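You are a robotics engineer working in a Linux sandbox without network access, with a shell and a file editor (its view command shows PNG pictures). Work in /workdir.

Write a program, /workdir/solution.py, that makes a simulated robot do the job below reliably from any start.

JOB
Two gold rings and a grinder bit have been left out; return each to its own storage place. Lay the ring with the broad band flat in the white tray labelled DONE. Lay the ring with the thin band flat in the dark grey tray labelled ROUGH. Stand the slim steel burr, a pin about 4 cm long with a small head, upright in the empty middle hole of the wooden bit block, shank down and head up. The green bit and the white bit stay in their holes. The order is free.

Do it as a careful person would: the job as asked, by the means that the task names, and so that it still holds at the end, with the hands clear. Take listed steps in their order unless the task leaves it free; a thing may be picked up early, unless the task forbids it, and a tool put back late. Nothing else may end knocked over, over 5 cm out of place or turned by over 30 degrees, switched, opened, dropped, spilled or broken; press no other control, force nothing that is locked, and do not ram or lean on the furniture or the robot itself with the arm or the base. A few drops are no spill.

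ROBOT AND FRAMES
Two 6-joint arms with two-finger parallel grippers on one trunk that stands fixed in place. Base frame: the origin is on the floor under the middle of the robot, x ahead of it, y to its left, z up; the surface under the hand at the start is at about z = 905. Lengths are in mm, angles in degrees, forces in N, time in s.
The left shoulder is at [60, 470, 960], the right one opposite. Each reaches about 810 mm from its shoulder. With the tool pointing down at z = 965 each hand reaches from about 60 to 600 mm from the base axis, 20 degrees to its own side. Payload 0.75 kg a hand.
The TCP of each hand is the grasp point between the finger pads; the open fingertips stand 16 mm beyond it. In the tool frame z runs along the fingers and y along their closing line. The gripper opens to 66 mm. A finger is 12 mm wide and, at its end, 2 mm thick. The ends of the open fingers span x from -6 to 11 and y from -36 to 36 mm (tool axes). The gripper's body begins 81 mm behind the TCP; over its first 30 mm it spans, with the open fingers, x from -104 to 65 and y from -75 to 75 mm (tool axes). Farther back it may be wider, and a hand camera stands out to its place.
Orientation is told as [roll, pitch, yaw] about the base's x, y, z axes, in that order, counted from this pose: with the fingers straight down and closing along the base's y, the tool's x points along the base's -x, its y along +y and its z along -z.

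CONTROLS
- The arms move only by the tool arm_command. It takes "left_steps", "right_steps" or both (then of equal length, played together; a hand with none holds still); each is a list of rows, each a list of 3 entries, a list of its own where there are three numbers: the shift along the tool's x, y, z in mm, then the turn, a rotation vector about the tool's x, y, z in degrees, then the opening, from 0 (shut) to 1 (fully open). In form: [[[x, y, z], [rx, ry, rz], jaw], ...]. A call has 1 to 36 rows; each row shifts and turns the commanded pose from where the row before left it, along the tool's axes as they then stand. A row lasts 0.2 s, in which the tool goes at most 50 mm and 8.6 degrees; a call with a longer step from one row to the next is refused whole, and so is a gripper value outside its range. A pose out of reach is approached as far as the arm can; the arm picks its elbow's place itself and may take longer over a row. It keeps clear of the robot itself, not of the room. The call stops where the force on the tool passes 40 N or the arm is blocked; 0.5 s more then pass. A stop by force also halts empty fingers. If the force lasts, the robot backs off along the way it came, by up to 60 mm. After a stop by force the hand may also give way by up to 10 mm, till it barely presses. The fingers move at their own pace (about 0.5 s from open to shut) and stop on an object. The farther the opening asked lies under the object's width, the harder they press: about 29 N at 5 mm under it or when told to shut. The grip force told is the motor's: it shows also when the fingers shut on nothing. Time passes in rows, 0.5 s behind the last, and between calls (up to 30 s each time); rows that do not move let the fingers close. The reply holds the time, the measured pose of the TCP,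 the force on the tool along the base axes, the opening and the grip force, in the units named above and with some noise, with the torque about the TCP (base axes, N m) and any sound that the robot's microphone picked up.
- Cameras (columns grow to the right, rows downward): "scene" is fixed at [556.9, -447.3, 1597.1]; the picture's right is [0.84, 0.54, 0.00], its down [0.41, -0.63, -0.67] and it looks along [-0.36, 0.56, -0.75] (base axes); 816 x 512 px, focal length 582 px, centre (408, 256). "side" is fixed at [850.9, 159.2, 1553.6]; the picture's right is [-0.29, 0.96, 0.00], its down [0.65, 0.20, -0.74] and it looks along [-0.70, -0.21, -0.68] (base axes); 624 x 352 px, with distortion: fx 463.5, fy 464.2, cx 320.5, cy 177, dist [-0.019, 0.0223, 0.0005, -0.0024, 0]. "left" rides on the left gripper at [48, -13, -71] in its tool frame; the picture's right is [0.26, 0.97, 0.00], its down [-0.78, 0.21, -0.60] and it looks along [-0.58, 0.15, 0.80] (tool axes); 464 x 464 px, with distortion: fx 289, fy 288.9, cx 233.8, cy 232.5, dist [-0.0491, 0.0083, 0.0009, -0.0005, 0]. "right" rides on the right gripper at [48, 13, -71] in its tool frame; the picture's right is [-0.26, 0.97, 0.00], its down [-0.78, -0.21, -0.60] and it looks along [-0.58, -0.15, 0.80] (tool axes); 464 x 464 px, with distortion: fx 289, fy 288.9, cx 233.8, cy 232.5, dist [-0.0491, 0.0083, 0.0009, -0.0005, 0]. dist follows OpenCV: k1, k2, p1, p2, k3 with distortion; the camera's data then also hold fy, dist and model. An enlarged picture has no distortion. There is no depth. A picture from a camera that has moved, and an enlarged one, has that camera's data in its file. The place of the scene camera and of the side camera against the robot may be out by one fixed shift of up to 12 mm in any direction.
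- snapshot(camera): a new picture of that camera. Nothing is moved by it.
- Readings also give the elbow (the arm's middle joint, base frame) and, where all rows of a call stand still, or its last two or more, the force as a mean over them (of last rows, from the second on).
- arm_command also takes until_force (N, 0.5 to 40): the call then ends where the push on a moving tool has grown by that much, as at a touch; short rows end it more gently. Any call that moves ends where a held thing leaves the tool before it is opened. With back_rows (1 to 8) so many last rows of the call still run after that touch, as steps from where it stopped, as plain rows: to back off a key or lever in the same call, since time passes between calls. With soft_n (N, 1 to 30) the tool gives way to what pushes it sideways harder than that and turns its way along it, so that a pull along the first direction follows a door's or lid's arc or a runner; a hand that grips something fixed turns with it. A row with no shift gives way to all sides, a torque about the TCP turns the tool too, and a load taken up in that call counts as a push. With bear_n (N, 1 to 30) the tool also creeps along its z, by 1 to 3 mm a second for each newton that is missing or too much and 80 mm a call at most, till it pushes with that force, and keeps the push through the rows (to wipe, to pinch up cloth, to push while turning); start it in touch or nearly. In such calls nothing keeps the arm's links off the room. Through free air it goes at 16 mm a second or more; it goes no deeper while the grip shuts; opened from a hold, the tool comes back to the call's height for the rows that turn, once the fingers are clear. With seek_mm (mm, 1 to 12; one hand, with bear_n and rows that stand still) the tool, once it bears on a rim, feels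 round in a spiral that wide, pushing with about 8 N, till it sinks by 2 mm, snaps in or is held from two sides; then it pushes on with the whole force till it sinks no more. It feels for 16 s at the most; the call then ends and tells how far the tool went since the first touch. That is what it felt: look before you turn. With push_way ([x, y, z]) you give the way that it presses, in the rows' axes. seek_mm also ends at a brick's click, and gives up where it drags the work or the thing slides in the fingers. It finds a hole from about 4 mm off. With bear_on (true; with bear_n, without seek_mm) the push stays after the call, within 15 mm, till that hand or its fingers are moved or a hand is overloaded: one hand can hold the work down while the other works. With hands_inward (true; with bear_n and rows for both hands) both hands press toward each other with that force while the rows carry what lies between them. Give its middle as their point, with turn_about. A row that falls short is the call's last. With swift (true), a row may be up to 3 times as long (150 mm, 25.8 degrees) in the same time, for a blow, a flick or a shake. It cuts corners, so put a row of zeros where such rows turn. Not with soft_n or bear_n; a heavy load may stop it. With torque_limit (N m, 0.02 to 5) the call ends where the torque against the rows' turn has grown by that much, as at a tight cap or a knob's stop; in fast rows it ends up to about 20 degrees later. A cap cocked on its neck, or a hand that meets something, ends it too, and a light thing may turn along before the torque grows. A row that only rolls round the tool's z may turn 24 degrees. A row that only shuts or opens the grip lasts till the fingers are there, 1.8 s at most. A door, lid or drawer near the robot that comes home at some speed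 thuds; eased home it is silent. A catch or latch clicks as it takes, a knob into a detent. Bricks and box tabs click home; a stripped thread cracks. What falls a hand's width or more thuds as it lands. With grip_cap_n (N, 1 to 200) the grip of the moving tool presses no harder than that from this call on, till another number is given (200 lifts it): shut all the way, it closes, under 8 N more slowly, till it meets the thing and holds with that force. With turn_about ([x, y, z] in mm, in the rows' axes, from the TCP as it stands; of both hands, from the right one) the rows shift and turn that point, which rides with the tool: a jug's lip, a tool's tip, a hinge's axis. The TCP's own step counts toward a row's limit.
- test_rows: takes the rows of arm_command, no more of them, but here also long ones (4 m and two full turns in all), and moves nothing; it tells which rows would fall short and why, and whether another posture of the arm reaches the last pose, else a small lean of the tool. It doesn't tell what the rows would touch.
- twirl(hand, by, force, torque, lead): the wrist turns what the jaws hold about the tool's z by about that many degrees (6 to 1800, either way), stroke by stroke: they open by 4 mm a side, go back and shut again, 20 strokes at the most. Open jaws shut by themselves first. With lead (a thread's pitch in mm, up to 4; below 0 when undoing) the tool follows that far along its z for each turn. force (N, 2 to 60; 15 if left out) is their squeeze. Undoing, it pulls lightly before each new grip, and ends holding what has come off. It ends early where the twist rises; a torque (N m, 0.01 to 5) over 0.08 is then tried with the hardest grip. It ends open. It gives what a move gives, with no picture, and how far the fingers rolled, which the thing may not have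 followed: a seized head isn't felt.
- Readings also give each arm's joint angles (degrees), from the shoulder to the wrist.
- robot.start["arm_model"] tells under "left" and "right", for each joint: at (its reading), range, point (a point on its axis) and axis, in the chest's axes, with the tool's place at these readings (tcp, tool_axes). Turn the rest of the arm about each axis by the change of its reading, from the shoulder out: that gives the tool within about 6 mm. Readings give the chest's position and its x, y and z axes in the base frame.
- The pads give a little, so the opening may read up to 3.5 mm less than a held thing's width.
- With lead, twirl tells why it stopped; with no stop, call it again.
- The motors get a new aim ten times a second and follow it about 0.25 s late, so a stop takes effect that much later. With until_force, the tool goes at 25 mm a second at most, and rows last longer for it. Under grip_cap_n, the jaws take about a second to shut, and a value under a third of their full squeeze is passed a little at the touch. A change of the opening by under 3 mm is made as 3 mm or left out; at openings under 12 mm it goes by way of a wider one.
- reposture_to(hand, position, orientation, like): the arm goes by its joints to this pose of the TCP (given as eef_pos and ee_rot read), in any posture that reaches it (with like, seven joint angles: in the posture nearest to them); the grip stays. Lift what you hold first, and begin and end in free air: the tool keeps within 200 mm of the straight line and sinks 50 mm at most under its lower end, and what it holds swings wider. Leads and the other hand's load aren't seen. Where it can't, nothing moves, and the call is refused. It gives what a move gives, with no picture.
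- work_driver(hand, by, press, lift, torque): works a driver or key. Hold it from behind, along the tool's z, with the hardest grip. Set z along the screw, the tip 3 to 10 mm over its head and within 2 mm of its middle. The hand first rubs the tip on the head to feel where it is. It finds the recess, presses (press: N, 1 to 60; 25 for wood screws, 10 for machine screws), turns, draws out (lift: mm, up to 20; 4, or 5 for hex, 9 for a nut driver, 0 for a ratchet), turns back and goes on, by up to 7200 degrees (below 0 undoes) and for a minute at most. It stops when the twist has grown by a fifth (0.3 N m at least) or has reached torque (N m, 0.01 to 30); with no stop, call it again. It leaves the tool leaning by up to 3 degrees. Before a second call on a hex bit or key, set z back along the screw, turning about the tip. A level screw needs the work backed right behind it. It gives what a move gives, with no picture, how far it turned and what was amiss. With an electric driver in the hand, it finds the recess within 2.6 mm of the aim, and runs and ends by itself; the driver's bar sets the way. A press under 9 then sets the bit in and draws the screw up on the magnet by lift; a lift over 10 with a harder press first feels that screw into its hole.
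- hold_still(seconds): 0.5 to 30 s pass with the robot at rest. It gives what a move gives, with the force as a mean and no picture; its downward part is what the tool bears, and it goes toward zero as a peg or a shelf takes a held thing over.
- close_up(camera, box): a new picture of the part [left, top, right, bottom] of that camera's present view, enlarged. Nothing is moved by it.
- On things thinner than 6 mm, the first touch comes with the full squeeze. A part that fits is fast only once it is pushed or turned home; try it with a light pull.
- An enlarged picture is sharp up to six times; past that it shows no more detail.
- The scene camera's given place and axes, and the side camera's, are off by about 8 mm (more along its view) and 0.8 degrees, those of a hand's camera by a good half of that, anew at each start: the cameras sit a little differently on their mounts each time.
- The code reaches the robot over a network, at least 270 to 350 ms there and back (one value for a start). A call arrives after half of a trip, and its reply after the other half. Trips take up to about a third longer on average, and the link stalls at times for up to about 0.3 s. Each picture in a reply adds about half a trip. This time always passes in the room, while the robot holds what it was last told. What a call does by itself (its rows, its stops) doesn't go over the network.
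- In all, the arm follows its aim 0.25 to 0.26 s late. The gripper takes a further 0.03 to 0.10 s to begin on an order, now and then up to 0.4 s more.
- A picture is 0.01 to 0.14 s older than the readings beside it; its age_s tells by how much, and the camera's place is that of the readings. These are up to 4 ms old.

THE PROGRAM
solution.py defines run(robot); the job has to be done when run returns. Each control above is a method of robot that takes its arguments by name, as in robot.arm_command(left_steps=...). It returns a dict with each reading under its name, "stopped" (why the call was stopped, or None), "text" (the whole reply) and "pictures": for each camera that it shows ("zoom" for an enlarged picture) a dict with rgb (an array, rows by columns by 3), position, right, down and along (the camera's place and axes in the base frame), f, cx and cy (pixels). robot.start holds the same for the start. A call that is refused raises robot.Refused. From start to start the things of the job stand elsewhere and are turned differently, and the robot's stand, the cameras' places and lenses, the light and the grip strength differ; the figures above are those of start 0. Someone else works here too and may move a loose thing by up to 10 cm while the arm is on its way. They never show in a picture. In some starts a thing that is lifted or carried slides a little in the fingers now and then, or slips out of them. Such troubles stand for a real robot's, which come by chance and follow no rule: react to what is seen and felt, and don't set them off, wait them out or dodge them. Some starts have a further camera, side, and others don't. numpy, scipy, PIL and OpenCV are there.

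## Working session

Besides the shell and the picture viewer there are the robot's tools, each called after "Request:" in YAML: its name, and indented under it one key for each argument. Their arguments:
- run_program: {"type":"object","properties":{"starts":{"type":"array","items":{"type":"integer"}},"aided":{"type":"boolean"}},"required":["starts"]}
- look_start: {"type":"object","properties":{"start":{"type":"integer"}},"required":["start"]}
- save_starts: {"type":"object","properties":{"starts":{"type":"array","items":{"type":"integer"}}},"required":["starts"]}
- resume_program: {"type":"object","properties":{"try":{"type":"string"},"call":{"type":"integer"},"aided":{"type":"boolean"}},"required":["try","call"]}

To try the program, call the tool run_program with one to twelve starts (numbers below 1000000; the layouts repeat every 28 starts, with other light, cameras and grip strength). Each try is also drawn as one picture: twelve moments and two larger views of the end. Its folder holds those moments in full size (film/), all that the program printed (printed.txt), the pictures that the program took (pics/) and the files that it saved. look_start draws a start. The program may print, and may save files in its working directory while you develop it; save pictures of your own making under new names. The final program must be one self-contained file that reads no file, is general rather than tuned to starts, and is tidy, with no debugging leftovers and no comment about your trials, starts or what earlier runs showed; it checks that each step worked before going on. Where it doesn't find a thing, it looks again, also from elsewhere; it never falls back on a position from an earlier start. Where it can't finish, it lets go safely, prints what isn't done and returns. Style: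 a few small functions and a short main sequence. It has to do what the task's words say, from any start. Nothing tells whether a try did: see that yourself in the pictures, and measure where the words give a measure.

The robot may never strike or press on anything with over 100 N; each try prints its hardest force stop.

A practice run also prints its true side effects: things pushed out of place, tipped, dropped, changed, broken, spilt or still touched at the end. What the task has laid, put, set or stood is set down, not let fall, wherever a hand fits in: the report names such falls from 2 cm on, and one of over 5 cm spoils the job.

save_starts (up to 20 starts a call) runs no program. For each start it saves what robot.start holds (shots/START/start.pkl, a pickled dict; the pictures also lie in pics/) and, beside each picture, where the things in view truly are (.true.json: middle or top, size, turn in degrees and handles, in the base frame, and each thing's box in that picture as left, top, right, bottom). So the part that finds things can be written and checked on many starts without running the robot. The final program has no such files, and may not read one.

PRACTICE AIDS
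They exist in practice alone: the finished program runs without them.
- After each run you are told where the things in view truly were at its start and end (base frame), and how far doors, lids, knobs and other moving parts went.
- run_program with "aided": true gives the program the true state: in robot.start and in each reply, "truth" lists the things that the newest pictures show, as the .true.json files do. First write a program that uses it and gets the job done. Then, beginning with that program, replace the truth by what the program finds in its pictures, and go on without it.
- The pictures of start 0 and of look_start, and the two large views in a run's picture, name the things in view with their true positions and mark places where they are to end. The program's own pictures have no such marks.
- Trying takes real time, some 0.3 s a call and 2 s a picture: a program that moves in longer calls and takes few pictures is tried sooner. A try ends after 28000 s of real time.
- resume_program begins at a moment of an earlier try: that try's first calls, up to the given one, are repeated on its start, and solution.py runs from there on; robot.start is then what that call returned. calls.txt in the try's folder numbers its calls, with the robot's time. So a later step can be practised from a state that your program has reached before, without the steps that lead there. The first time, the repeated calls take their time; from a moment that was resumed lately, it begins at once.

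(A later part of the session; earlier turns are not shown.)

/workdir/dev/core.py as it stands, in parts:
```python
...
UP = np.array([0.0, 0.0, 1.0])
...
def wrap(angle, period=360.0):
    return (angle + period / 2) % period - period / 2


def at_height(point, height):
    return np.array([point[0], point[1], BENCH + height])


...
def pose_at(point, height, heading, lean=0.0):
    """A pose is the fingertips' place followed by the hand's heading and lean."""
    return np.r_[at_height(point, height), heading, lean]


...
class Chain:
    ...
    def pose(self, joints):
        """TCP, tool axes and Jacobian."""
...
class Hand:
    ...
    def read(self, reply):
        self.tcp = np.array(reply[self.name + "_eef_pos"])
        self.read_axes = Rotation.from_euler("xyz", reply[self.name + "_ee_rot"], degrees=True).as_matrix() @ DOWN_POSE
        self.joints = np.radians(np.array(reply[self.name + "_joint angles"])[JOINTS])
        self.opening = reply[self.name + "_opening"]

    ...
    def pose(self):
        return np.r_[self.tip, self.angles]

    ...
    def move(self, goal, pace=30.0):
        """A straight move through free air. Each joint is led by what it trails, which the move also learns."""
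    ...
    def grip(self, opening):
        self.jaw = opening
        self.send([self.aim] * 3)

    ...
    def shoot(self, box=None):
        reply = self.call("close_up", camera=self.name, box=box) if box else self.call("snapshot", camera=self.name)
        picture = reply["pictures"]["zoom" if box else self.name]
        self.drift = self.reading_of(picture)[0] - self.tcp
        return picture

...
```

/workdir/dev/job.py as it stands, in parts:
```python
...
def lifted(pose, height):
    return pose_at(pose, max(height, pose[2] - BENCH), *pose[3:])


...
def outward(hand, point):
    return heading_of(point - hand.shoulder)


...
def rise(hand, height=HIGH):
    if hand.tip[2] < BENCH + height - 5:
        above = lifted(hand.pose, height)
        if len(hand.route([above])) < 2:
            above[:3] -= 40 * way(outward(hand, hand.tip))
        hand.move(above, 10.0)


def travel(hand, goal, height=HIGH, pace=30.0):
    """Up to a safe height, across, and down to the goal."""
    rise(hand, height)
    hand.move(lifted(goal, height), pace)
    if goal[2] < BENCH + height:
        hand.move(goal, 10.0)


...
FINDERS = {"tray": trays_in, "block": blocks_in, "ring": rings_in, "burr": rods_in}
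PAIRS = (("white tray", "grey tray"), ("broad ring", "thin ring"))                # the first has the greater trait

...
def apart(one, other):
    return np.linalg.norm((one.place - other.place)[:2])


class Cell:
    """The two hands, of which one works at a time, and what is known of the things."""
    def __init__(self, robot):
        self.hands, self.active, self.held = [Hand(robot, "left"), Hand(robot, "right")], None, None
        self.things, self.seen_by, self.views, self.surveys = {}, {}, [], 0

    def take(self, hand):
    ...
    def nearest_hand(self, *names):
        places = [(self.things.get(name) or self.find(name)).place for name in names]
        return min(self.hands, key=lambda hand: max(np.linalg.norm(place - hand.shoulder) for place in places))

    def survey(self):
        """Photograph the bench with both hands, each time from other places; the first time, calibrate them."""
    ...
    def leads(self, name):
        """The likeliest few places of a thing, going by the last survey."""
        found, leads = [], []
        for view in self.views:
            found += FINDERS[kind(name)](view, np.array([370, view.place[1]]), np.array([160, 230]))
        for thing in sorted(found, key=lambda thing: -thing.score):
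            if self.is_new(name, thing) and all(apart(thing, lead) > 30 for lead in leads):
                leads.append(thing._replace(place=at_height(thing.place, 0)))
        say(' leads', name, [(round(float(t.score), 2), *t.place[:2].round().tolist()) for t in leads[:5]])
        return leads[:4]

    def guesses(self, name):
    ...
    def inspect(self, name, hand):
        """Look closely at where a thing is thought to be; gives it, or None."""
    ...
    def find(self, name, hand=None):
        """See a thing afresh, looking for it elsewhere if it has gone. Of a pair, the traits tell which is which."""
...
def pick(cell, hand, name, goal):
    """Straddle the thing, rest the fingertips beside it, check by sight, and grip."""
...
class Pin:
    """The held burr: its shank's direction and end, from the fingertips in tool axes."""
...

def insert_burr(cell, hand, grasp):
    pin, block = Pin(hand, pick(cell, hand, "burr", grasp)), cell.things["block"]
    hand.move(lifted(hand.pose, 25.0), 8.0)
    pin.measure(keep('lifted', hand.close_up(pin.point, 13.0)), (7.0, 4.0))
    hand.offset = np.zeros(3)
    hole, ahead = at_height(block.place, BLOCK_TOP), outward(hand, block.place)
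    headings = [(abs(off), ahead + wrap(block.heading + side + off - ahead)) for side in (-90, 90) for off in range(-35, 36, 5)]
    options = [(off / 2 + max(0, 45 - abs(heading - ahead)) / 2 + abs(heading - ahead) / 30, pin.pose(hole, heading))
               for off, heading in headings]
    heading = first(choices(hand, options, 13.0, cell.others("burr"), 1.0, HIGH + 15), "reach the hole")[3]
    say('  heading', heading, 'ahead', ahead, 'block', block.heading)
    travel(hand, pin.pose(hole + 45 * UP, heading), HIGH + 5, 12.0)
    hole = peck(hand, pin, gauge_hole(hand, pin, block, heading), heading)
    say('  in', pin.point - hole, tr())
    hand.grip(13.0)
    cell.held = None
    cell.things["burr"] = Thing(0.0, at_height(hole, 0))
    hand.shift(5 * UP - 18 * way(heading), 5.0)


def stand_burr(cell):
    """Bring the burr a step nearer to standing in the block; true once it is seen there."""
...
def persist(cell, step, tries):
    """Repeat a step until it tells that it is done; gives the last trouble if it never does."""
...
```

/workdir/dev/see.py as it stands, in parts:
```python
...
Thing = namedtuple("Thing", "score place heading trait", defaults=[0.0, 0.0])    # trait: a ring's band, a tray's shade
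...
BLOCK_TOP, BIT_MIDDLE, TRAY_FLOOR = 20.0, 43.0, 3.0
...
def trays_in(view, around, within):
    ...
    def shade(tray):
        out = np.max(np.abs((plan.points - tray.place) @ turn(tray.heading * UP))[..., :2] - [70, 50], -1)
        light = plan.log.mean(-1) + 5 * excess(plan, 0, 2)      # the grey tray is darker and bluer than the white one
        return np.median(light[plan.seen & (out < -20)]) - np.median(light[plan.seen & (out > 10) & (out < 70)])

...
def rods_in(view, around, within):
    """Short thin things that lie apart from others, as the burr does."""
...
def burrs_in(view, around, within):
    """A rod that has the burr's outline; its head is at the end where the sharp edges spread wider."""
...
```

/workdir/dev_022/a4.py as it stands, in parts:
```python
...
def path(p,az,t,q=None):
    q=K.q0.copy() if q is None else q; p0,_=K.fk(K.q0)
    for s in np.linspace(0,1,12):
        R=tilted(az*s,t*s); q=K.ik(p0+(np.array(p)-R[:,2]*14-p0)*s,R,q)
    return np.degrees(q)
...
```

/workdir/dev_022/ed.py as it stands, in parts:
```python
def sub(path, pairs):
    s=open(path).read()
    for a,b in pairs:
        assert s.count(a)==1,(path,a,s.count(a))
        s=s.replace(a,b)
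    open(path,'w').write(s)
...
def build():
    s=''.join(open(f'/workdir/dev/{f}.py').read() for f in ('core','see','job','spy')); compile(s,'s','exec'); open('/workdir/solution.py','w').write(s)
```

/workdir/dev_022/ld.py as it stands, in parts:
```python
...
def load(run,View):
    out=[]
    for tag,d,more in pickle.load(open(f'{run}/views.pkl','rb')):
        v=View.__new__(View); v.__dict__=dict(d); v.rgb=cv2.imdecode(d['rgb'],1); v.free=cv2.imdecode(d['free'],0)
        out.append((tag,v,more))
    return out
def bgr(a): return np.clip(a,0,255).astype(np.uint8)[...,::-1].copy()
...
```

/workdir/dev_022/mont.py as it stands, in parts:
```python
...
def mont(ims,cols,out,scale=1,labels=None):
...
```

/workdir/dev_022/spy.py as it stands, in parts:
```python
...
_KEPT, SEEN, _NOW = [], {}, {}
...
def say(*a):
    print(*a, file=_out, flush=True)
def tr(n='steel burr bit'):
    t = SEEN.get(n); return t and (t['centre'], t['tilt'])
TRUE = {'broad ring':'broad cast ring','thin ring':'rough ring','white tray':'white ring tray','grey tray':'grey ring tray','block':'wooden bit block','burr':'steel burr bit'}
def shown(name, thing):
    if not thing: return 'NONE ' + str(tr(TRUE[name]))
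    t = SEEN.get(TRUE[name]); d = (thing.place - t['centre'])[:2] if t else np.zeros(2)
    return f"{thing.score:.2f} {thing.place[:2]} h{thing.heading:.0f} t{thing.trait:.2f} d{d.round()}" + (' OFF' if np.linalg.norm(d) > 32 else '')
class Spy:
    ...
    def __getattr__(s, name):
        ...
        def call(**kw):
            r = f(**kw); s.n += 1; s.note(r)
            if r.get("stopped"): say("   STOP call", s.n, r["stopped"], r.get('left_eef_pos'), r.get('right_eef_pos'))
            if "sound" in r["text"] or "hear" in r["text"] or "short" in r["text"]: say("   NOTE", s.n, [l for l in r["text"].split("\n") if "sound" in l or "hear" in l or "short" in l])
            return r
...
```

```bash
cd /workdir/dev && cat exp_peck.py; python3 - <<'E'
from ed import *
sub(j,[('''        self.things, self.seen_by, self.views, self.surveys = {}, {}, [], 0
''','''        self.things, self.seen_by, self.views, self.surveys, self.old_leads = {}, {}, [], 0, []
'''),
('''        """The likeliest few places of a thing, going by the last survey."""
        found, leads = [], []
''','''        """The likeliest few places of a thing, going by the last survey; those that came up before count less."""
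        def promise(thing):
            return thing.score - 0.08 * sum(key == name and apart(thing, old) < 30 for key, old in self.old_leads)

        found, leads = [], []
'''),
("sorted(found, key=lambda thing: -thing.score)","sorted(found, key=promise, reverse=True)"),
('''        return leads[:4]
''','''        self.old_leads += [(name, lead) for lead in leads[:4]]
        return leads[:4]
''')])
build()
E
cat > exp_drop.py <<'E'


def _run(robot):
    cell = Cell(robot); rng = np.random.default_rng(int(abs(robot.start['left_eef_pos'][0]) * 10)); drops = []
    def insert(cell, hand, grasp):
        pin, block = Pin(hand, pick(cell, hand, "burr", grasp)), cell.things["block"]
        say('REGRASPED', len(drops))
        if len(drops) == 4: raise StopIteration
        hole, ahead = at_height(block.place, BLOCK_TOP), outward(hand, block.place)
        rise(hand, 75); goal = pin.pose(hole + rng.choice([15, 45]) * UP, ahead + wrap(block.heading + 90 - ahead, 180))
        goal = hand.pose + (lifted(goal, 75) - hand.pose) * rng.choice([rng.random(), 1.0])
        hand.move(goal); hand.grip(20.0); hand.grip(20.0); hand.grip(20.0); hand.grip(20.0); cell.held = None
        at = hand.tip; hand.shoot(); drops.append(at)
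        cell.things['burr'] = cell.things['burr']._replace(place=at_height(at, 0))
        rise(hand); travel(hand, pose_at([300, -200], 230, 0)); robot.snapshot(camera='scene')
        say('DROP', at, tr(), {k: SEEN[TRUE[k]]['centre'] for k in ('block', 'white tray', 'grey tray')})
        old = cell.things['burr']; cell.things['burr'] = Thing(0, at_height(tr()[0], 0))
        say('AT TRUTH', shown('burr', cell.inspect('burr', cell.nearest_hand('burr')))); _KEPT[-1][2]['true'] = 1
        cell.things['burr'] = old
    globals()['insert_burr'] = insert
    cell.survey()
    for name in (*PAIRS[0], *PAIRS[1], "block", "burr"):
        persist(cell, lambda: cell.find(name), 1)
    n, tries = 0, 0
    try:
        while tries < 4:
            say('RESULT', persist(cell, lambda: stand_burr(cell), 1))
            tries = tries + 1 if len(drops) == n else 0; n = len(drops)
    except StopIteration:
        pass
E
cd ..; cat dev/core.py dev/see.py dev/job.py dev/spy.py dev/exp_drop.py > solution.py; python3 -m py_compile solution.py
```

```text
_peck = peck
def peck(hand, pin, hole, heading):
    for k in range(3):
        hole = _peck(hand, pin, hole, heading)
        say('  IN')
        hand.nod(pin.level(hole[2] + 5.0))
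        hand.shift(2.5 * way(heading + 90 * k) , 3.0)
    raise SystemExit
def _run(robot):
    cell = Cell(robot)
    cell.survey()
    for name in ("grey tray", "white tray", "block", "burr"):
        persist(cell, lambda: cell.find(name), 1)
    try: persist(cell, lambda: stand_burr(cell), 3)
    except SystemExit: pass
```

Request:
run_program:
  starts: [1100,1103,1106,1109,1112,1115,1118,1121]
  aided: true

```text
start 1100: the program ran to its end; ended at 806 s after 364 calls; force stops 0; side effects: none; picture: runs/027_start1100/film.png
truly, at the start (base frame, mm): broad cast ring middle [254.0, 128.0, 908.0], turned 66.0 degrees; white ring tray top [412.0, 274.0, 908.0], turned 86.0 degrees; rough ring middle [299.0, 10.0, 907.0], turned 64.0 degrees; grey ring tray top [411.0, -31.0, 908.0], turned -90.0 degrees; steel burr bit middle [339.0, -150.0, 908.0], turned 90.0 degrees; bit block middle hole top [435.0, -250.0, 915.0], turned -5.0 degrees; green rubber point middle [406.0, -249.0, 936.0], turned -5.0 degrees; white felt bob middle [465.0, -252.0, 935.0], turned -5.0 degrees; wooden bit block middle [435.0, -250.0, 915.0], turned -5.0 degrees; grey ring tray middle [411.0, -31.0, 913.0], turned -90.0 degrees; white ring tray middle [412.0, 274.0, 913.0], turned 86.0 degrees; blow gun trigger middle [522.0, -263.0, 914.0], turned to -0.0 degrees (shut 0.0, open 14.0); wooden ring stick middle [518.0, 10.0, 916.0], turned 94.0 degrees; blue blow gun middle [546.0, -235.0, 914.0], turned 90.0 degrees; red rouge bar middle [600.0, -60.0, 916.0], turned 100.0 degrees; yellow polishing cloth middle [602.0, 152.0, 906.0], its own corners [[690.0, 68.0, 906.0], [686.0, 235.0, 907.0], [519.0, 233.0, 908.0], [522.0, 67.0, 906.0]], 100%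 lying open
truly, at the end (base frame, mm): broad cast ring middle [254.0, 128.0, 908.0], turned 66.0 degrees; white ring tray top [412.0, 274.0, 908.0], turned 86.0 degrees; rough ring middle [299.0, 10.0, 907.0], turned 64.0 degrees; grey ring tray top [411.0, -31.0, 908.0], turned -90.0 degrees; steel burr bit middle [422.0, -246.0, 927.0], turned -151.0 degrees; bit block middle hole top [435.0, -250.0, 915.0], turned -5.0 degrees; green rubber point middle [406.0, -249.0, 936.0], turned -5.0 degrees; wooden bit block middle [435.0, -250.0, 915.0], turned -5.0 degrees; white ring tray middle [412.0, 274.0, 913.0], turned 86.0 degrees; white felt bob middle [465.0, -252.0, 935.0], turned -5.0 degrees; grey ring tray middle [411.0, -31.0, 913.0], turned -90.0 degrees; bench scale tare button middle [534.0, 475.0, 924.0], slid to -0.0 (shut 0.0, open 2.0); blow gun trigger middle [522.0, -263.0, 914.0], turned to -0.0 degrees (shut 0.0, open 14.0); blue blow gun middle [546.0, -235.0, 914.0], turned 90.0 degrees; wooden ring stick middle [518.0, 10.0, 916.0], turned 94.0 degrees; lot card middle [380.0, 710.0, 905.0], turned -94.0 degrees
truly, parts that move: blow gun trigger turns from 0 (shut) to 14 (open) degrees: -0 at the start, -0 to -0 on the way, -0 at the end; red air cock turns from 0 (shut) to 90 (open) degrees: 90 at the start, 90 to 90 on the way, 90 at the end; bench scale tare button slides from 0 (shut) to 2 (open) mm: -0 at the start, -0 to -0 on the way, -0 at the end; press ram slides from 0 (shut) to 42 (open) mm: 0 at the start, 0 to 0 on the way, 0 at the end

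start 1103: the program ran to its end; ended at 1024 s after 484 calls; force stops 0; side effects: none; picture: runs/027_start1103/film.png
truly, at the start (base frame, mm): broad cast ring middle [435.0, 101.0, 908.0], turned -15.0 degrees; white ring tray top [380.0, 277.0, 908.0], turned -44.0 degrees; rough ring middle [293.0, 84.0, 907.0], turned -54.0 degrees; grey ring tray top [398.0, -4.0, 908.0], turned 94.0 degrees; steel burr bit middle [339.0, -100.0, 908.0], turned 90.0 degrees; bit block middle hole top [446.0, -287.0, 915.0], turned 91.0 degrees; lot card middle [380.0, 760.0, 905.0], turned -94.0 degrees; grey ring tray middle [398.0, -4.0, 913.0], turned 94.0 degrees; white felt bob middle [446.0, -257.0, 935.0], turned 91.0 degrees; wooden bit block middle [446.0, -287.0, 915.0], turned 91.0 degrees; ink pad middle [580.0, 840.0, 913.0], turned -90.0 degrees; blow gun trigger middle [522.0, -213.0, 914.0], turned to -0.0 degrees (shut 0.0, open 14.0); bench scale tare button middle [534.0, 525.0, 924.0], slid to -0.0 (shut 0.0, open 2.0); wooden ring stick middle [518.0, 60.0, 916.0], turned 94.0 degrees; blue blow gun middle [546.0, -185.0, 914.0], turned 90.0 degrees; bench scale middle [620.0, 580.0, 914.0], turned -90.0 degrees
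truly, at the end (base frame, mm): broad cast ring middle [435.0, 101.0, 908.0], turned -15.0 degrees; white ring tray top [380.0, 277.0, 908.0], turned -44.0 degrees; rough ring middle [293.0, 84.0, 907.0], turned -54.0 degrees; grey ring tray top [398.0, -4.0, 908.0], turned 94.0 degrees; steel burr bit middle [519.0, -268.0, 907.0], turned 89.0 degrees; bit block middle hole top [446.0, -287.0, 915.0], turned 91.0 degrees; white ring tray middle [380.0, 277.0, 913.0], turned -44.0 degrees; grey ring tray middle [398.0, -4.0, 913.0], turned 94.0 degrees; wooden ring stick middle [518.0, 60.0, 916.0], turned 94.0 degrees; green rubber point middle [447.0, -316.0, 936.0], turned 91.0 degrees; white felt bob middle [445.0, -257.0, 935.0], turned 91.0 degrees; wooden bit block middle [446.0, -287.0, 915.0], turned 91.0 degrees; yellow polishing cloth middle [602.0, 202.0, 906.0], its own corners [[690.0, 118.0, 906.0], [686.0, 285.0, 907.0], [519.0, 283.0, 908.0], [522.0, 117.0, 906.0]], 100% lying open; red rouge bar middle [600.0, -10.0, 916.0], turned 100.0 degrees; red air cock middle [558.0, -520.0, 967.0], turned to 90.0 degrees (shut 0.0, open 90.0); blow gun trigger middle [522.0, -213.0, 914.0], turned to -0.0 degrees (shut 0.0, open 14.0)
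truly, parts that move: blow gun trigger turns from 0 (shut) to 14 (open) degrees: -0 at the start, -0 to -0 on the way, -0 at the end; bench scale tare button slides from 0 (shut) to 2 (open) mm: -0 at the start, -0 to -0 on the way, -0 at the end; red air cock turns from 0 (shut) to 90 (open) degrees: 90 at the start, 90 to 90 on the way, 90 at the end; cotton polishing mop turns from 0 (shut) to 360 (open) degrees: 0 at the start, 0 to 0 on the way, 0 at the end; press ram slides from 0 (shut) to 42 (open) mm: 0 at the start, 0 to 0 on the way, 0 at the end

start 1106: the program ran to its end; ended at 752 s after 411 calls; force stops 0; side effects: grinder/cap is still touched; picture: runs/027_start1106/film.png
truly, at the start (base frame, mm): broad cast ring middle [304.0, 95.0, 908.0], turned -17.0 degrees; white ring tray top [348.0, 253.0, 908.0], turned -113.0 degrees; rough ring middle [299.0, 51.0, 907.0], turned -94.0 degrees; grey ring tray top [440.0, 0.0, 908.0], turned 90.0 degrees; steel burr bit middle [339.0, -100.0, 908.0], turned 90.0 degrees; bit block middle hole top [362.0, -241.0, 915.0], turned 169.0 degrees; white felt bob middle [333.0, -235.0, 935.0], turned 169.0 degrees; green rubber point middle [391.0, -245.0, 936.0], turned 169.0 degrees; wooden bit block middle [362.0, -241.0, 915.0], turned 169.0 degrees; white ring tray middle [348.0, 253.0, 913.0], turned -113.0 degrees; grey ring tray middle [440.0, 0.0, 913.0], turned 90.0 degrees; wooden ring stick middle [518.0, 60.0, 916.0], turned 94.0 degrees; blow gun trigger middle [522.0, -213.0, 914.0], turned to -0.0 degrees (shut 0.0, open 14.0); blue blow gun middle [546.0, -185.0, 914.0], turned 90.0 degrees; red rouge bar middle [600.0, -10.0, 916.0], turned 100.0 degrees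; yellow polishing cloth middle [602.0, 202.0, 906.0], its own corners [[690.0, 118.0, 906.0], [686.0, 285.0, 907.0], [519.0, 283.0, 908.0], [522.0, 117.0, 906.0]], 100% lying open
truly, at the end (base frame, mm): broad cast ring middle [304.0, 95.0, 908.0], turned -17.0 degrees; white ring tray top [348.0, 253.0, 908.0], turned -113.0 degrees; rough ring middle [299.0, 51.0, 907.0], turned -94.0 degrees; grey ring tray top [440.0, 0.0, 908.0], turned 90.0 degrees; steel burr bit middle [341.0, -319.0, 909.0], turned 87.0 degrees; bit block middle hole top [362.0, -241.0, 915.0], turned 169.0 degrees; wooden bit block middle [362.0, -241.0, 915.0], turned 169.0 degrees; white felt bob middle [333.0, -235.0, 935.0], turned 169.0 degrees; green rubber point middle [391.0, -245.0, 936.0], turned 169.0 degrees; blow gun trigger middle [522.0, -213.0, 914.0], turned to -0.0 degrees (shut 0.0, open 14.0); blue blow gun middle [546.0, -185.0, 914.0], turned 90.0 degrees; white ring tray middle [348.0, 253.0, 913.0], turned -113.0 degrees; blue blow gun hose middle [618.0, -298.0, 910.0]; grey ring tray middle [440.0, 0.0, 913.0], turned 90.0 degrees; bench scale tare button middle [534.0, 525.0, 924.0], slid to -0.0 (shut 0.0, open 2.0); steel ring peg middle [650.0, -100.0, 947.0], turned 90.0 degrees
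truly, parts that move: blow gun trigger turns from 0 (shut) to 14 (open) degrees: -0 at the start, -0 to -0 on the way, -0 at the end; red air cock turns from 0 (shut) to 90 (open) degrees: 90 at the start, 90 to 90 on the way, 90 at the end; bench scale tare button slides from 0 (shut) to 2 (open) mm: -0 at the start, -0 to -0 on the way, -0 at the end; press ram slides from 0 (shut) to 42 (open) mm: 0 at the start, 0 to 0 on the way, 0 at the end; cotton polishing mop turns from 0 (shut) to 360 (open) degrees: 0 at the start, 0 to 0 on the way, 0 at the end

start 1109: the program ran to its end; ended at 922 s after 421 calls; force stops 0; side effects: none; picture: runs/027_start1109/film.png
truly, at the start (base frame, mm): broad cast ring middle [303.0, 95.0, 908.0], turned -120.0 degrees; white ring tray top [341.0, 275.0, 908.0], turned 176.0 degrees; rough ring middle [247.0, -1.0, 907.0], turned -111.0 degrees; grey ring tray top [418.0, 57.0, 908.0], turned -97.0 degrees; steel burr bit middle [339.0, -100.0, 908.0], turned 90.0 degrees; bit block middle hole top [412.0, -195.0, 915.0], turned 149.0 degrees; white felt bob middle [386.0, -179.0, 935.0], turned 149.0 degrees; white ring tray middle [341.0, 275.0, 913.0], turned 176.0 degrees; grey ring tray middle [418.0, 57.0, 913.0], turned -97.0 degrees; wooden bit block middle [412.0, -195.0, 915.0], turned 149.0 degrees; green rubber point middle [437.0, -209.0, 936.0], turned 149.0 degrees; wooden ring stick middle [518.0, 60.0, 916.0], turned 94.0 degrees; blow gun trigger middle [522.0, -213.0, 914.0], turned to -0.0 degrees (shut 0.0, open 14.0); blue blow gun middle [546.0, -185.0, 914.0], turned 90.0 degrees; red rouge bar middle [600.0, -10.0, 916.0], turned 100.0 degrees; yellow polishing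 cloth middle [602.0, 202.0, 906.0], its own corners [[690.0, 118.0, 906.0], [686.0, 285.0, 907.0], [519.0, 283.0, 908.0], [522.0, 117.0, 906.0]], 100% lying open
truly, at the end (base frame, mm): broad cast ring middle [303.0, 95.0, 908.0], turned -120.0 degrees; white ring tray top [341.0, 275.0, 908.0], turned 176.0 degrees; rough ring middle [247.0, -1.0, 907.0], turned -111.0 degrees; grey ring tray top [418.0, 57.0, 908.0], turned -97.0 degrees; steel burr bit middle [463.0, -195.0, 907.0], turned 66.0 degrees; bit block middle hole top [412.0, -195.0, 915.0], turned 149.0 degrees; white felt bob middle [386.0, -179.0, 935.0], turned 149.0 degrees; wooden bit block middle [412.0, -195.0, 915.0], turned 149.0 degrees; green rubber point middle [437.0, -209.0, 936.0], turned 149.0 degrees; white ring tray middle [341.0, 275.0, 913.0], turned 176.0 degrees; blow gun trigger middle [522.0, -213.0, 914.0], turned to -0.0 degrees (shut 0.0, open 14.0); blue blow gun middle [546.0, -185.0, 914.0], turned 90.0 degrees; grey ring tray middle [418.0, 57.0, 913.0], turned -97.0 degrees; blue blow gun hose middle [618.0, -298.0, 910.0]; bench scale tare button middle [534.0, 525.0, 924.0], slid to -0.0 (shut 0.0, open 2.0); wooden ring stick middle [518.0, 60.0, 916.0], turned 94.0 degrees
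truly, parts that move: blow gun trigger turns from 0 (shut) to 14 (open) degrees: -0 at the start, -0 to -0 on the way, -0 at the end; red air cock turns from 0 (shut) to 90 (open) degrees: 90 at the start, 90 to 90 on the way, 90 at the end; bench scale tare button slides from 0 (shut) to 2 (open) mm: -0 at the start, -0 to -0 on the way, -0 at the end; cotton polishing mop turns from 0 (shut) to 360 (open) degrees: 0 at the start, 0 to 0 on the way, 0 at the end; press ram slides from 0 (shut) to 42 (open) mm: 0 at the start, 0 to 0 on the way, 0 at the end

start 1112: the program ran to its end; ended at 862 s after 400 calls; force stops 0; side effects: none; picture: runs/027_start1112/film.png
truly, at the start (base frame, mm): broad cast ring middle [313.0, 169.0, 908.0], turned 75.0 degrees; white ring tray top [425.0, 340.0, 908.0], turned -57.0 degrees; rough ring middle [330.0, 21.0, 907.0], turned 22.0 degrees; grey ring tray top [461.0, 84.0, 908.0], turned 0.0 degrees; steel burr bit middle [389.0, -50.0, 908.0], turned 90.0 degrees; bit block middle hole top [408.0, -138.0, 915.0], turned 118.0 degrees; white felt bob middle [394.0, -111.0, 935.0], turned 118.0 degrees; green rubber point middle [423.0, -163.0, 936.0], turned 118.0 degrees; wooden bit block middle [408.0, -138.0, 915.0], turned 118.0 degrees; white ring tray middle [425.0, 340.0, 913.0], turned -57.0 degrees; grey ring tray middle [461.0, 84.0, 913.0], turned 0.0 degrees; blow gun trigger middle [572.0, -163.0, 914.0], turned to -0.0 degrees (shut 0.0, open 14.0); wooden ring stick middle [568.0, 110.0, 916.0], turned 94.0 degrees; blue blow gun middle [596.0, -135.0, 914.0], turned 90.0 degrees; red rouge bar middle [650.0, 40.0, 916.0], turned 100.0 degrees; yellow polishing cloth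 middle [652.0, 253.0, 906.0], its own corners [[740.0, 168.0, 906.0], [736.0, 336.0, 907.0], [569.0, 334.0, 908.0], [572.0, 167.0, 906.0]], 100% lying open
truly, at the end (base frame, mm): broad cast ring middle [313.0, 169.0, 908.0], turned 75.0 degrees; white ring tray top [425.0, 340.0, 908.0], turned -57.0 degrees; rough ring middle [330.0, 21.0, 907.0], turned 22.0 degrees; grey ring tray top [461.0, 84.0, 908.0], turned 0.0 degrees; steel burr bit middle [436.0, -129.0, 918.0], turned 171.0 degrees; bit block middle hole top [408.0, -138.0, 915.0], turned 118.0 degrees; white ring tray middle [425.0, 340.0, 913.0], turned -57.0 degrees; green rubber point middle [423.0, -163.0, 936.0], turned 118.0 degrees; wooden bit block middle [408.0, -138.0, 915.0], turned 118.0 degrees; white felt bob middle [394.0, -111.0, 935.0], turned 118.0 degrees; grey ring tray middle [461.0, 84.0, 913.0], turned 0.0 degrees; red air cock middle [608.0, -470.0, 967.0], turned to 90.0 degrees (shut 0.0, open 90.0); yellow polishing cloth middle [652.0, 253.0, 906.0], its own corners [[740.0, 168.0, 906.0], [736.0, 336.0, 907.0], [569.0, 334.0, 908.0], [572.0, 167.0, 906.0]], 100% lying open; wooden ring stick middle [568.0, 110.0, 916.0], turned 94.0 degrees; vice jaw middle [282.0, -770.0, 975.0], slid to -0.0 (shut 0.0, open 80.0); blow gun trigger middle [572.0, -163.0, 914.0], turned to -0.0 degrees (shut 0.0, open 14.0)
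truly, parts that move: blow gun trigger turns from 0 (shut) to 14 (open) degrees: -0 at the start, -0 to -0 on the way, -0 at the end; red air cock turns from 0 (shut) to 90 (open) degrees: 90 at the start, 90 to 90 on the way, 90 at the end; vice jaw slides from 0 (shut) to 80 (open) mm: -0 at the start, -0 to -0 on the way, -0 at the end; vice screw bar turns from 0 (shut) to 200 (open) degrees: -0 at the start, -0 to -0 on the way, -0 at the end; cotton polishing mop turns from 0 (shut) to 360 (open) degrees: 0 at the start, 0 to 0 on the way, 0 at the end; press ram slides from 0 (shut) to 42 (open) mm: 0 at the start, 0 to 0 on the way, 0 at the end; bench scale tare button slides from 0 (shut) to 2 (open) mm: -0 at the start, -0 to -0 on the way, -0 at the end

start 1115: the program ran to its end; ended at 999 s after 483 calls; force stops 0; side effects: none; picture: runs/027_start1115/film.png
truly, at the start (base frame, mm): broad cast ring middle [316.0, 227.0, 908.0], turned 122.0 degrees; white ring tray top [417.0, 336.0, 908.0], turned 5.0 degrees; rough ring middle [252.0, 54.0, 907.0], turned -12.0 degrees; grey ring tray top [399.0, 75.0, 908.0], turned 91.0 degrees; steel burr bit middle [339.0, -50.0, 908.0], turned 90.0 degrees; bit block middle hole top [430.0, -209.0, 915.0], turned 87.0 degrees; white felt bob middle [432.0, -179.0, 935.0], turned 87.0 degrees; grey ring tray middle [399.0, 75.0, 913.0], turned 91.0 degrees; white ring tray middle [417.0, 336.0, 913.0], turned 5.0 degrees; wooden bit block middle [430.0, -209.0, 915.0], turned 87.0 degrees; green rubber point middle [429.0, -238.0, 936.0], turned 87.0 degrees; blow gun trigger middle [522.0, -163.0, 914.0], turned to -0.0 degrees (shut 0.0, open 14.0); wooden ring stick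 middle [518.0, 110.0, 916.0], turned 94.0 degrees; blue blow gun middle [546.0, -135.0, 914.0], turned 90.0 degrees; red rouge bar middle [600.0, 40.0, 916.0], turned 100.0 degrees; yellow polishing cloth middle [602.0, 252.0, 906.0], its own corners [[690.0, 168.0, 906.0], [686.0, 335.0, 907.0], [519.0, 333.0, 908.0], [522.0, 167.0, 906.0]], 100% lying open
truly, at the end (base frame, mm): broad cast ring middle [316.0, 227.0, 908.0], turned 122.0 degrees; white ring tray top [417.0, 336.0, 908.0], turned 5.0 degrees; rough ring middle [252.0, 54.0, 907.0], turned -12.0 degrees; grey ring tray top [399.0, 75.0, 908.0], turned 91.0 degrees; steel burr bit middle [392.0, -173.0, 907.0], turned 131.0 degrees; bit block middle hole top [430.0, -209.0, 915.0], turned 87.0 degrees; grey ring tray middle [399.0, 75.0, 913.0], turned 91.0 degrees; wooden ring stick middle [518.0, 110.0, 916.0], turned 94.0 degrees; white ring tray middle [417.0, 336.0, 913.0], turned 5.0 degrees; red rouge bar middle [600.0, 40.0, 916.0], turned 100.0 degrees; green rubber point middle [429.0, -238.0, 936.0], turned 87.0 degrees; yellow polishing cloth middle [602.0, 252.0, 906.0], its own corners [[690.0, 168.0, 906.0], [686.0, 335.0, 907.0], [519.0, 333.0, 908.0], [522.0, 167.0, 906.0]], 100% lying open; wooden bit block middle [430.0, -209.0, 915.0], turned 87.0 degrees; white felt bob middle [433.0, -178.0, 935.0], turned 87.0 degrees; red air cock middle [558.0, -470.0, 967.0], turned to 90.0 degrees (shut 0.0, open 90.0); blow gun trigger middle [522.0, -163.0, 914.0], turned to -0.0 degrees (shut 0.0, open 14.0)
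truly, parts that move: blow gun trigger turns from 0 (shut) to 14 (open) degrees: -0 at the start, -0 to -0 on the way, -0 at the end; red air cock turns from 0 (shut) to 90 (open) degrees: 90 at the start, 90 to 90 on the way, 90 at the end; vice jaw slides from 0 (shut) to 80 (open) mm: -0 at the start, -0 to -0 on the way, -0 at the end; bench scale tare button slides from 0 (shut) to 2 (open) mm: -0 at the start, -0 to -0 on the way, -0 at the end; press ram slides from 0 (shut) to 42 (open) mm: 0 at the start, 0 to 0 on the way, 0 at the end; cotton polishing mop turns from 0 (shut) to 360 (open) degrees: 0 at the start, 0 to 0 on the way, 0 at the end

start 1118: the program ran to its end; ended at 1039 s after 514 calls; force stops 0; side effects: none; picture: runs/027_start1118/film.png
truly, at the start (base frame, mm): broad cast ring middle [319.0, 65.0, 908.0], turned 109.0 degrees; white ring tray top [292.0, 224.0, 908.0], turned -29.0 degrees; rough ring middle [232.0, 25.0, 907.0], turned -83.0 degrees; grey ring tray top [411.0, 1.0, 908.0], turned -82.0 degrees; steel burr bit middle [339.0, -100.0, 908.0], turned 90.0 degrees; bit block middle hole top [310.0, -219.0, 915.0], turned 107.0 degrees; white felt bob middle [301.0, -190.0, 935.0], turned 107.0 degrees; green rubber point middle [320.0, -246.0, 936.0], turned 107.0 degrees; wooden bit block middle [310.0, -219.0, 915.0], turned 107.0 degrees; white ring tray middle [292.0, 224.0, 913.0], turned -29.0 degrees; grey ring tray middle [411.0, 1.0, 913.0], turned -82.0 degrees; blow gun trigger middle [522.0, -213.0, 914.0], turned to -0.0 degrees (shut 0.0, open 14.0); blue blow gun middle [546.0, -185.0, 914.0], turned 90.0 degrees; wooden ring stick middle [518.0, 60.0, 916.0], turned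 94.0 degrees; red rouge bar middle [600.0, -10.0, 916.0], turned 100.0 degrees; blue blow gun hose middle [618.0, -298.0, 910.0]
truly, at the end (base frame, mm): broad cast ring middle [319.0, 65.0, 908.0], turned 109.0 degrees; white ring tray top [292.0, 224.0, 908.0], turned -29.0 degrees; rough ring middle [232.0, 25.0, 907.0], turned -83.0 degrees; grey ring tray top [411.0, 1.0, 908.0], turned -82.0 degrees; steel burr bit middle [344.0, -199.0, 907.0], turned -128.0 degrees; bit block middle hole top [310.0, -219.0, 915.0], turned 107.0 degrees; white ring tray middle [292.0, 224.0, 913.0], turned -29.0 degrees; grey ring tray middle [411.0, 1.0, 913.0], turned -82.0 degrees; green rubber point middle [319.0, -246.0, 936.0], turned 107.0 degrees; wooden ring stick middle [518.0, 60.0, 916.0], turned 94.0 degrees; wooden bit block middle [310.0, -219.0, 915.0], turned 107.0 degrees; white felt bob middle [301.0, -190.0, 935.0], turned 107.0 degrees; yellow polishing cloth middle [602.0, 202.0, 906.0], its own corners [[690.0, 118.0, 906.0], [686.0, 285.0, 907.0], [519.0, 283.0, 908.0], [522.0, 117.0, 906.0]], 100% lying open; red rouge bar middle [600.0, -10.0, 916.0], turned 100.0 degrees; red air cock middle [558.0, -520.0, 967.0], turned to 90.0 degrees (shut 0.0, open 90.0); blow gun trigger middle [522.0, -213.0, 914.0], turned to -0.0 degrees (shut 0.0, open 14.0)
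truly, parts that move: blow gun trigger turns from 0 (shut) to 14 (open) degrees: -0 at the start, -0 to -0 on the way, -0 at the end; red air cock turns from 0 (shut) to 90 (open) degrees: 90 at the start, 90 to 90 on the way, 90 at the end; bench scale tare button slides from 0 (shut) to 2 (open) mm: -0 at the start, -0 to -0 on the way, -0 at the end; press ram slides from 0 (shut) to 42 (open) mm: 0 at the start, 0 to 0 on the way, 0 at the end

start 1121: the program ran to its end; ended at 815 s after 368 calls; force stops 0; side effects: none; picture: runs/027_start1121/film.png
truly, at the start (base frame, mm): broad cast ring middle [233.0, 83.0, 908.0], turned -42.0 degrees; white ring tray top [419.0, 315.0, 908.0], turned 101.0 degrees; rough ring middle [271.0, 9.0, 907.0], turned -3.0 degrees; grey ring tray top [440.0, 0.0, 908.0], turned 90.0 degrees; steel burr bit middle [339.0, -100.0, 908.0], turned 90.0 degrees; bit block middle hole top [343.0, -234.0, 915.0], turned -113.0 degrees; green rubber point middle [353.0, -207.0, 936.0], turned -113.0 degrees; white felt bob middle [332.0, -262.0, 935.0], turned -113.0 degrees; wooden bit block middle [343.0, -234.0, 915.0], turned -113.0 degrees; grey ring tray middle [440.0, 0.0, 913.0], turned 90.0 degrees; white ring tray middle [419.0, 315.0, 913.0], turned 101.0 degrees; wooden ring stick middle [518.0, 60.0, 916.0], turned 94.0 degrees; blow gun trigger middle [522.0, -213.0, 914.0], turned to -0.0 degrees (shut 0.0, open 14.0); blue blow gun middle [546.0, -185.0, 914.0], turned 90.0 degrees; yellow polishing cloth middle [602.0, 203.0, 906.0], its own corners [[690.0, 118.0, 906.0], [686.0, 286.0, 907.0], [519.0, 284.0, 908.0], [522.0, 117.0, 906.0]], 100% lying open; red rouge bar middle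 [600.0, -10.0, 916.0], turned 100.0 degrees
truly, at the end (base frame, mm): broad cast ring middle [233.0, 83.0, 908.0], turned -42.0 degrees; white ring tray top [419.0, 315.0, 908.0], turned 101.0 degrees; rough ring middle [271.0, 9.0, 907.0], turned -3.0 degrees; grey ring tray top [440.0, 0.0, 908.0], turned 90.0 degrees; steel burr bit middle [253.0, -208.0, 907.0], turned 103.0 degrees; bit block middle hole top [343.0, -234.0, 915.0], turned -113.0 degrees; grey ring tray middle [440.0, 0.0, 913.0], turned 90.0 degrees; white felt bob middle [332.0, -262.0, 935.0], turned -113.0 degrees; wooden ring stick middle [518.0, 60.0, 916.0], turned 94.0 degrees; white ring tray middle [419.0, 315.0, 913.0], turned 101.0 degrees; wooden bit block middle [343.0, -234.0, 915.0], turned -113.0 degrees; green rubber point middle [353.0, -207.0, 936.0], turned -113.0 degrees; red rouge bar middle [600.0, -10.0, 916.0], turned 100.0 degrees; yellow polishing cloth middle [602.0, 203.0, 906.0], its own corners [[690.0, 118.0, 906.0], [686.0, 286.0, 907.0], [519.0, 284.0, 908.0], [522.0, 117.0, 906.0]], 100% lying open; red air cock middle [558.0, -520.0, 967.0], turned to 90.0 degrees (shut 0.0, open 90.0); blow gun trigger middle [522.0, -213.0, 914.0], turned to -0.0 degrees (shut 0.0, open 14.0)
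truly, parts that move: blow gun trigger turns from 0 (shut) to 14 (open) degrees: -0 at the start, -0 to -0 on the way, -0 at the end; red air cock turns from 0 (shut) to 90 (open) degrees: 90 at the start, 90 to 90 on the way, 90 at the end; bench scale tare button slides from 0 (shut) to 2 (open) mm: -0 at the start, -0 to -0 on the way, -0 at the end; press ram slides from 0 (shut) to 42 (open) mm: 0 at the start, 0 to 0 on the way, 0 at the end; cotton polishing mop turns from 0 (shut) to 360 (open) degrees: 0 at the start, 0 to 0 on the way, 0 at the end
```

```bash
cd /workdir; for r in runs/027*; do echo "== $r"; grep -E "DROP|AT TRUTH|REGRASPED|RESULT [a-z]|Error" $r/log.txt | cut -c1-150 | sed "s/, 'white tray.*//" | uniq -c | sed 's/^ *1 //'; done
```

```text
== runs/027_start1100
REGRASPED 0
DROP [ 427.44 -258.83  985.44] ([422.0, -246.0, 927.0], 87) {'block': [435.0, -250.0, 915.0]
AT TRUTH NONE ([422.0, -246.0, 927.0], 87)
RESULT it was not seen in its place
RESULT the burr is nowhere to be seen
RESULT no way was found to grasp the burr
      2 RESULT the burr is nowhere to be seen
== runs/027_start1103
RESULT it was not seen in its place
REGRASPED 0
DROP [ 344.83 -182.61  976.81] ([283.0, -203.0, 907.0], 87) {'block': [446.0, -287.0, 915.0]
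AT TRUTH 0.65 [ 280.27 -202.81] h175 t0.41 d[-3.  0.]
RESULT it was not seen in its place
REGRASPED 1
DROP [ 443.7  -282.05  982.13] ([519.0, -268.0, 907.0], 87) {'block': [446.0, -287.0, 915.0]
AT TRUTH NONE ([519.0, -268.0, 907.0], 87)
RESULT it was not seen in its place
      4 RESULT the burr is nowhere to be seen
== runs/027_start1106
REGRASPED 0
DROP [ 352.18 -184.52  983.57] ([432.0, -101.0, 907.0], 87) {'block': [362.0, -241.0, 915.0]
AT TRUTH 0.69 [433.91 -98.21] h29 t0.47 d[2. 3.]
      2 RESULT it was not seen in its place
REGRASPED 1
DROP [ 360.39 -211.85  983.29] ([357.0, -125.0, 907.0], 87) {'block': [362.0, -241.0, 915.0]
AT TRUTH 0.67 [ 356.82 -119.34] h-81 t0.39 d[-0.  6.]
      2 RESULT it was not seen in its place
REGRASPED 2
DROP [ 384.89 -124.85  979.68] ([384.0, -127.0, 907.0], 87) {'block': [362.0, -241.0, 915.0]
AT TRUTH 0.69 [ 384.64 -121.32] h-35 t0.22 d[1. 6.]
RESULT it was not seen in its place
REGRASPED 3
DROP [ 362.   -239.52  983.38] ([362.0, -310.0, 907.0], 87) {'block': [362.0, -241.0, 915.0]
AT TRUTH 0.69 [ 364.62 -305.63] h95 t0.39 d[3. 4.]
      2 RESULT it was not seen in its place
REGRASPED 4
== runs/027_start1109
REGRASPED 0
DROP [ 362.07 -130.87  978.06] ([338.0, -143.0, 907.0], 87) {'block': [412.0, -195.0, 915.0]
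AT TRUTH 0.62 [ 344.24 -135.41] h-155 t0.43 d[6. 8.]
RESULT it was not seen in its place
REGRASPED 1
DROP [ 408.04 -190.77  983.01] ([463.0, -195.0, 907.0], 87) {'block': [412.0, -195.0, 915.0]
AT TRUTH NONE ([463.0, -195.0, 907.0], 87)
RESULT it was not seen in its place
      4 RESULT the burr is nowhere to be seen
== runs/027_start1112
RESULT it was not seen in its place
REGRASPED 0
DROP [ 405.48 -146.98  984.97] ([436.0, -129.0, 918.0], 133) {'block': [408.0, -138.0, 915.0]
AT TRUTH NONE ([436.0, -129.0, 918.0], 133)
RESULT it was not seen in its place
      2 RESULT the burr is nowhere to be seen
RESULT no way was found to grasp the burr
RESULT the burr is nowhere to be seen
== runs/027_start1115
RESULT it was not seen in its place
REGRASPED 0
DROP [352.52 -76.89 981.88] ([344.0, -41.0, 907.0], 87) {'block': [430.0, -209.0, 915.0]
AT TRUTH 0.65 [344.52 -44.69] h93 t0.12 d[ 1. -4.]
      2 RESULT it was not seen in its place
REGRASPED 1
DROP [ 407.43 -204.22  984.68] ([392.0, -173.0, 907.0], 87) {'block': [430.0, -209.0, 915.0]
AT TRUTH NONE ([392.0, -173.0, 907.0], 87)
RESULT it was not seen in its place
      3 RESULT the burr is nowhere to be seen
RESULT no way was found to lay the burr within reach
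== runs/027_start1118
RESULT it was not seen in its place
REGRASPED 0
DROP [ 319.97 -172.8   983.59] ([419.0, -179.0, 907.0], 87) {'block': [310.0, -219.0, 915.0]
AT TRUTH 0.67 [ 421.71 -174.05] h8 t0.51 d[3. 5.]
      2 RESULT it was not seen in its place
REGRASPED 1
DROP [ 327.63 -207.01  984.59] ([344.0, -199.0, 907.0], 87) {'block': [310.0, -219.0, 915.0]
AT TRUTH NONE ([344.0, -199.0, 907.0], 87)
RESULT it was not seen in its place
      4 RESULT the burr is nowhere to be seen
== runs/027_start1121
REGRASPED 0
DROP [ 336.93 -231.5   981.97] ([253.0, -208.0, 907.0], 87) {'block': [343.0, -234.0, 915.0]
AT TRUTH NONE ([253.0, -208.0, 907.0], 87)
RESULT it was not seen in its place
      4 RESULT the burr is nowhere to be seen
```

```bash
cd /workdir; cat > dev/i5.py <<'E'
import sys,time; sys.path.insert(0,'/workdir/dev')
from ld import *
exec(open('dev/core.py').read()+open('dev/see.py').read()); say=lambda *a:None
ims=[];lab=[]
for r in sorted(glob.glob('runs/027*')):
    for k,(t,v,m) in enumerate(load(r,View)):
        if m.get('true'):
            g=Thing(*m['guess'])
            if not burrs_in(v,g.place,30):
                ims.append(bgr(v.rgb)); lab.append(f'{r[-4:]}:{k}'); print(r,k,[round(float(x.score),2) for x in rods_in(v,g.place,30)])
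mont(ims,4,'out/m1.png',0.8,lab)
E
python3 dev/i5.py
```

```text
runs/027_start1100 21 []
runs/027_start1103 44 []
runs/027_start1109 27 [0.58]
runs/027_start1112 25 []
runs/027_start1115 36 [0.58]
runs/027_start1118 47 []
runs/027_start1121 21 [0.59]
```

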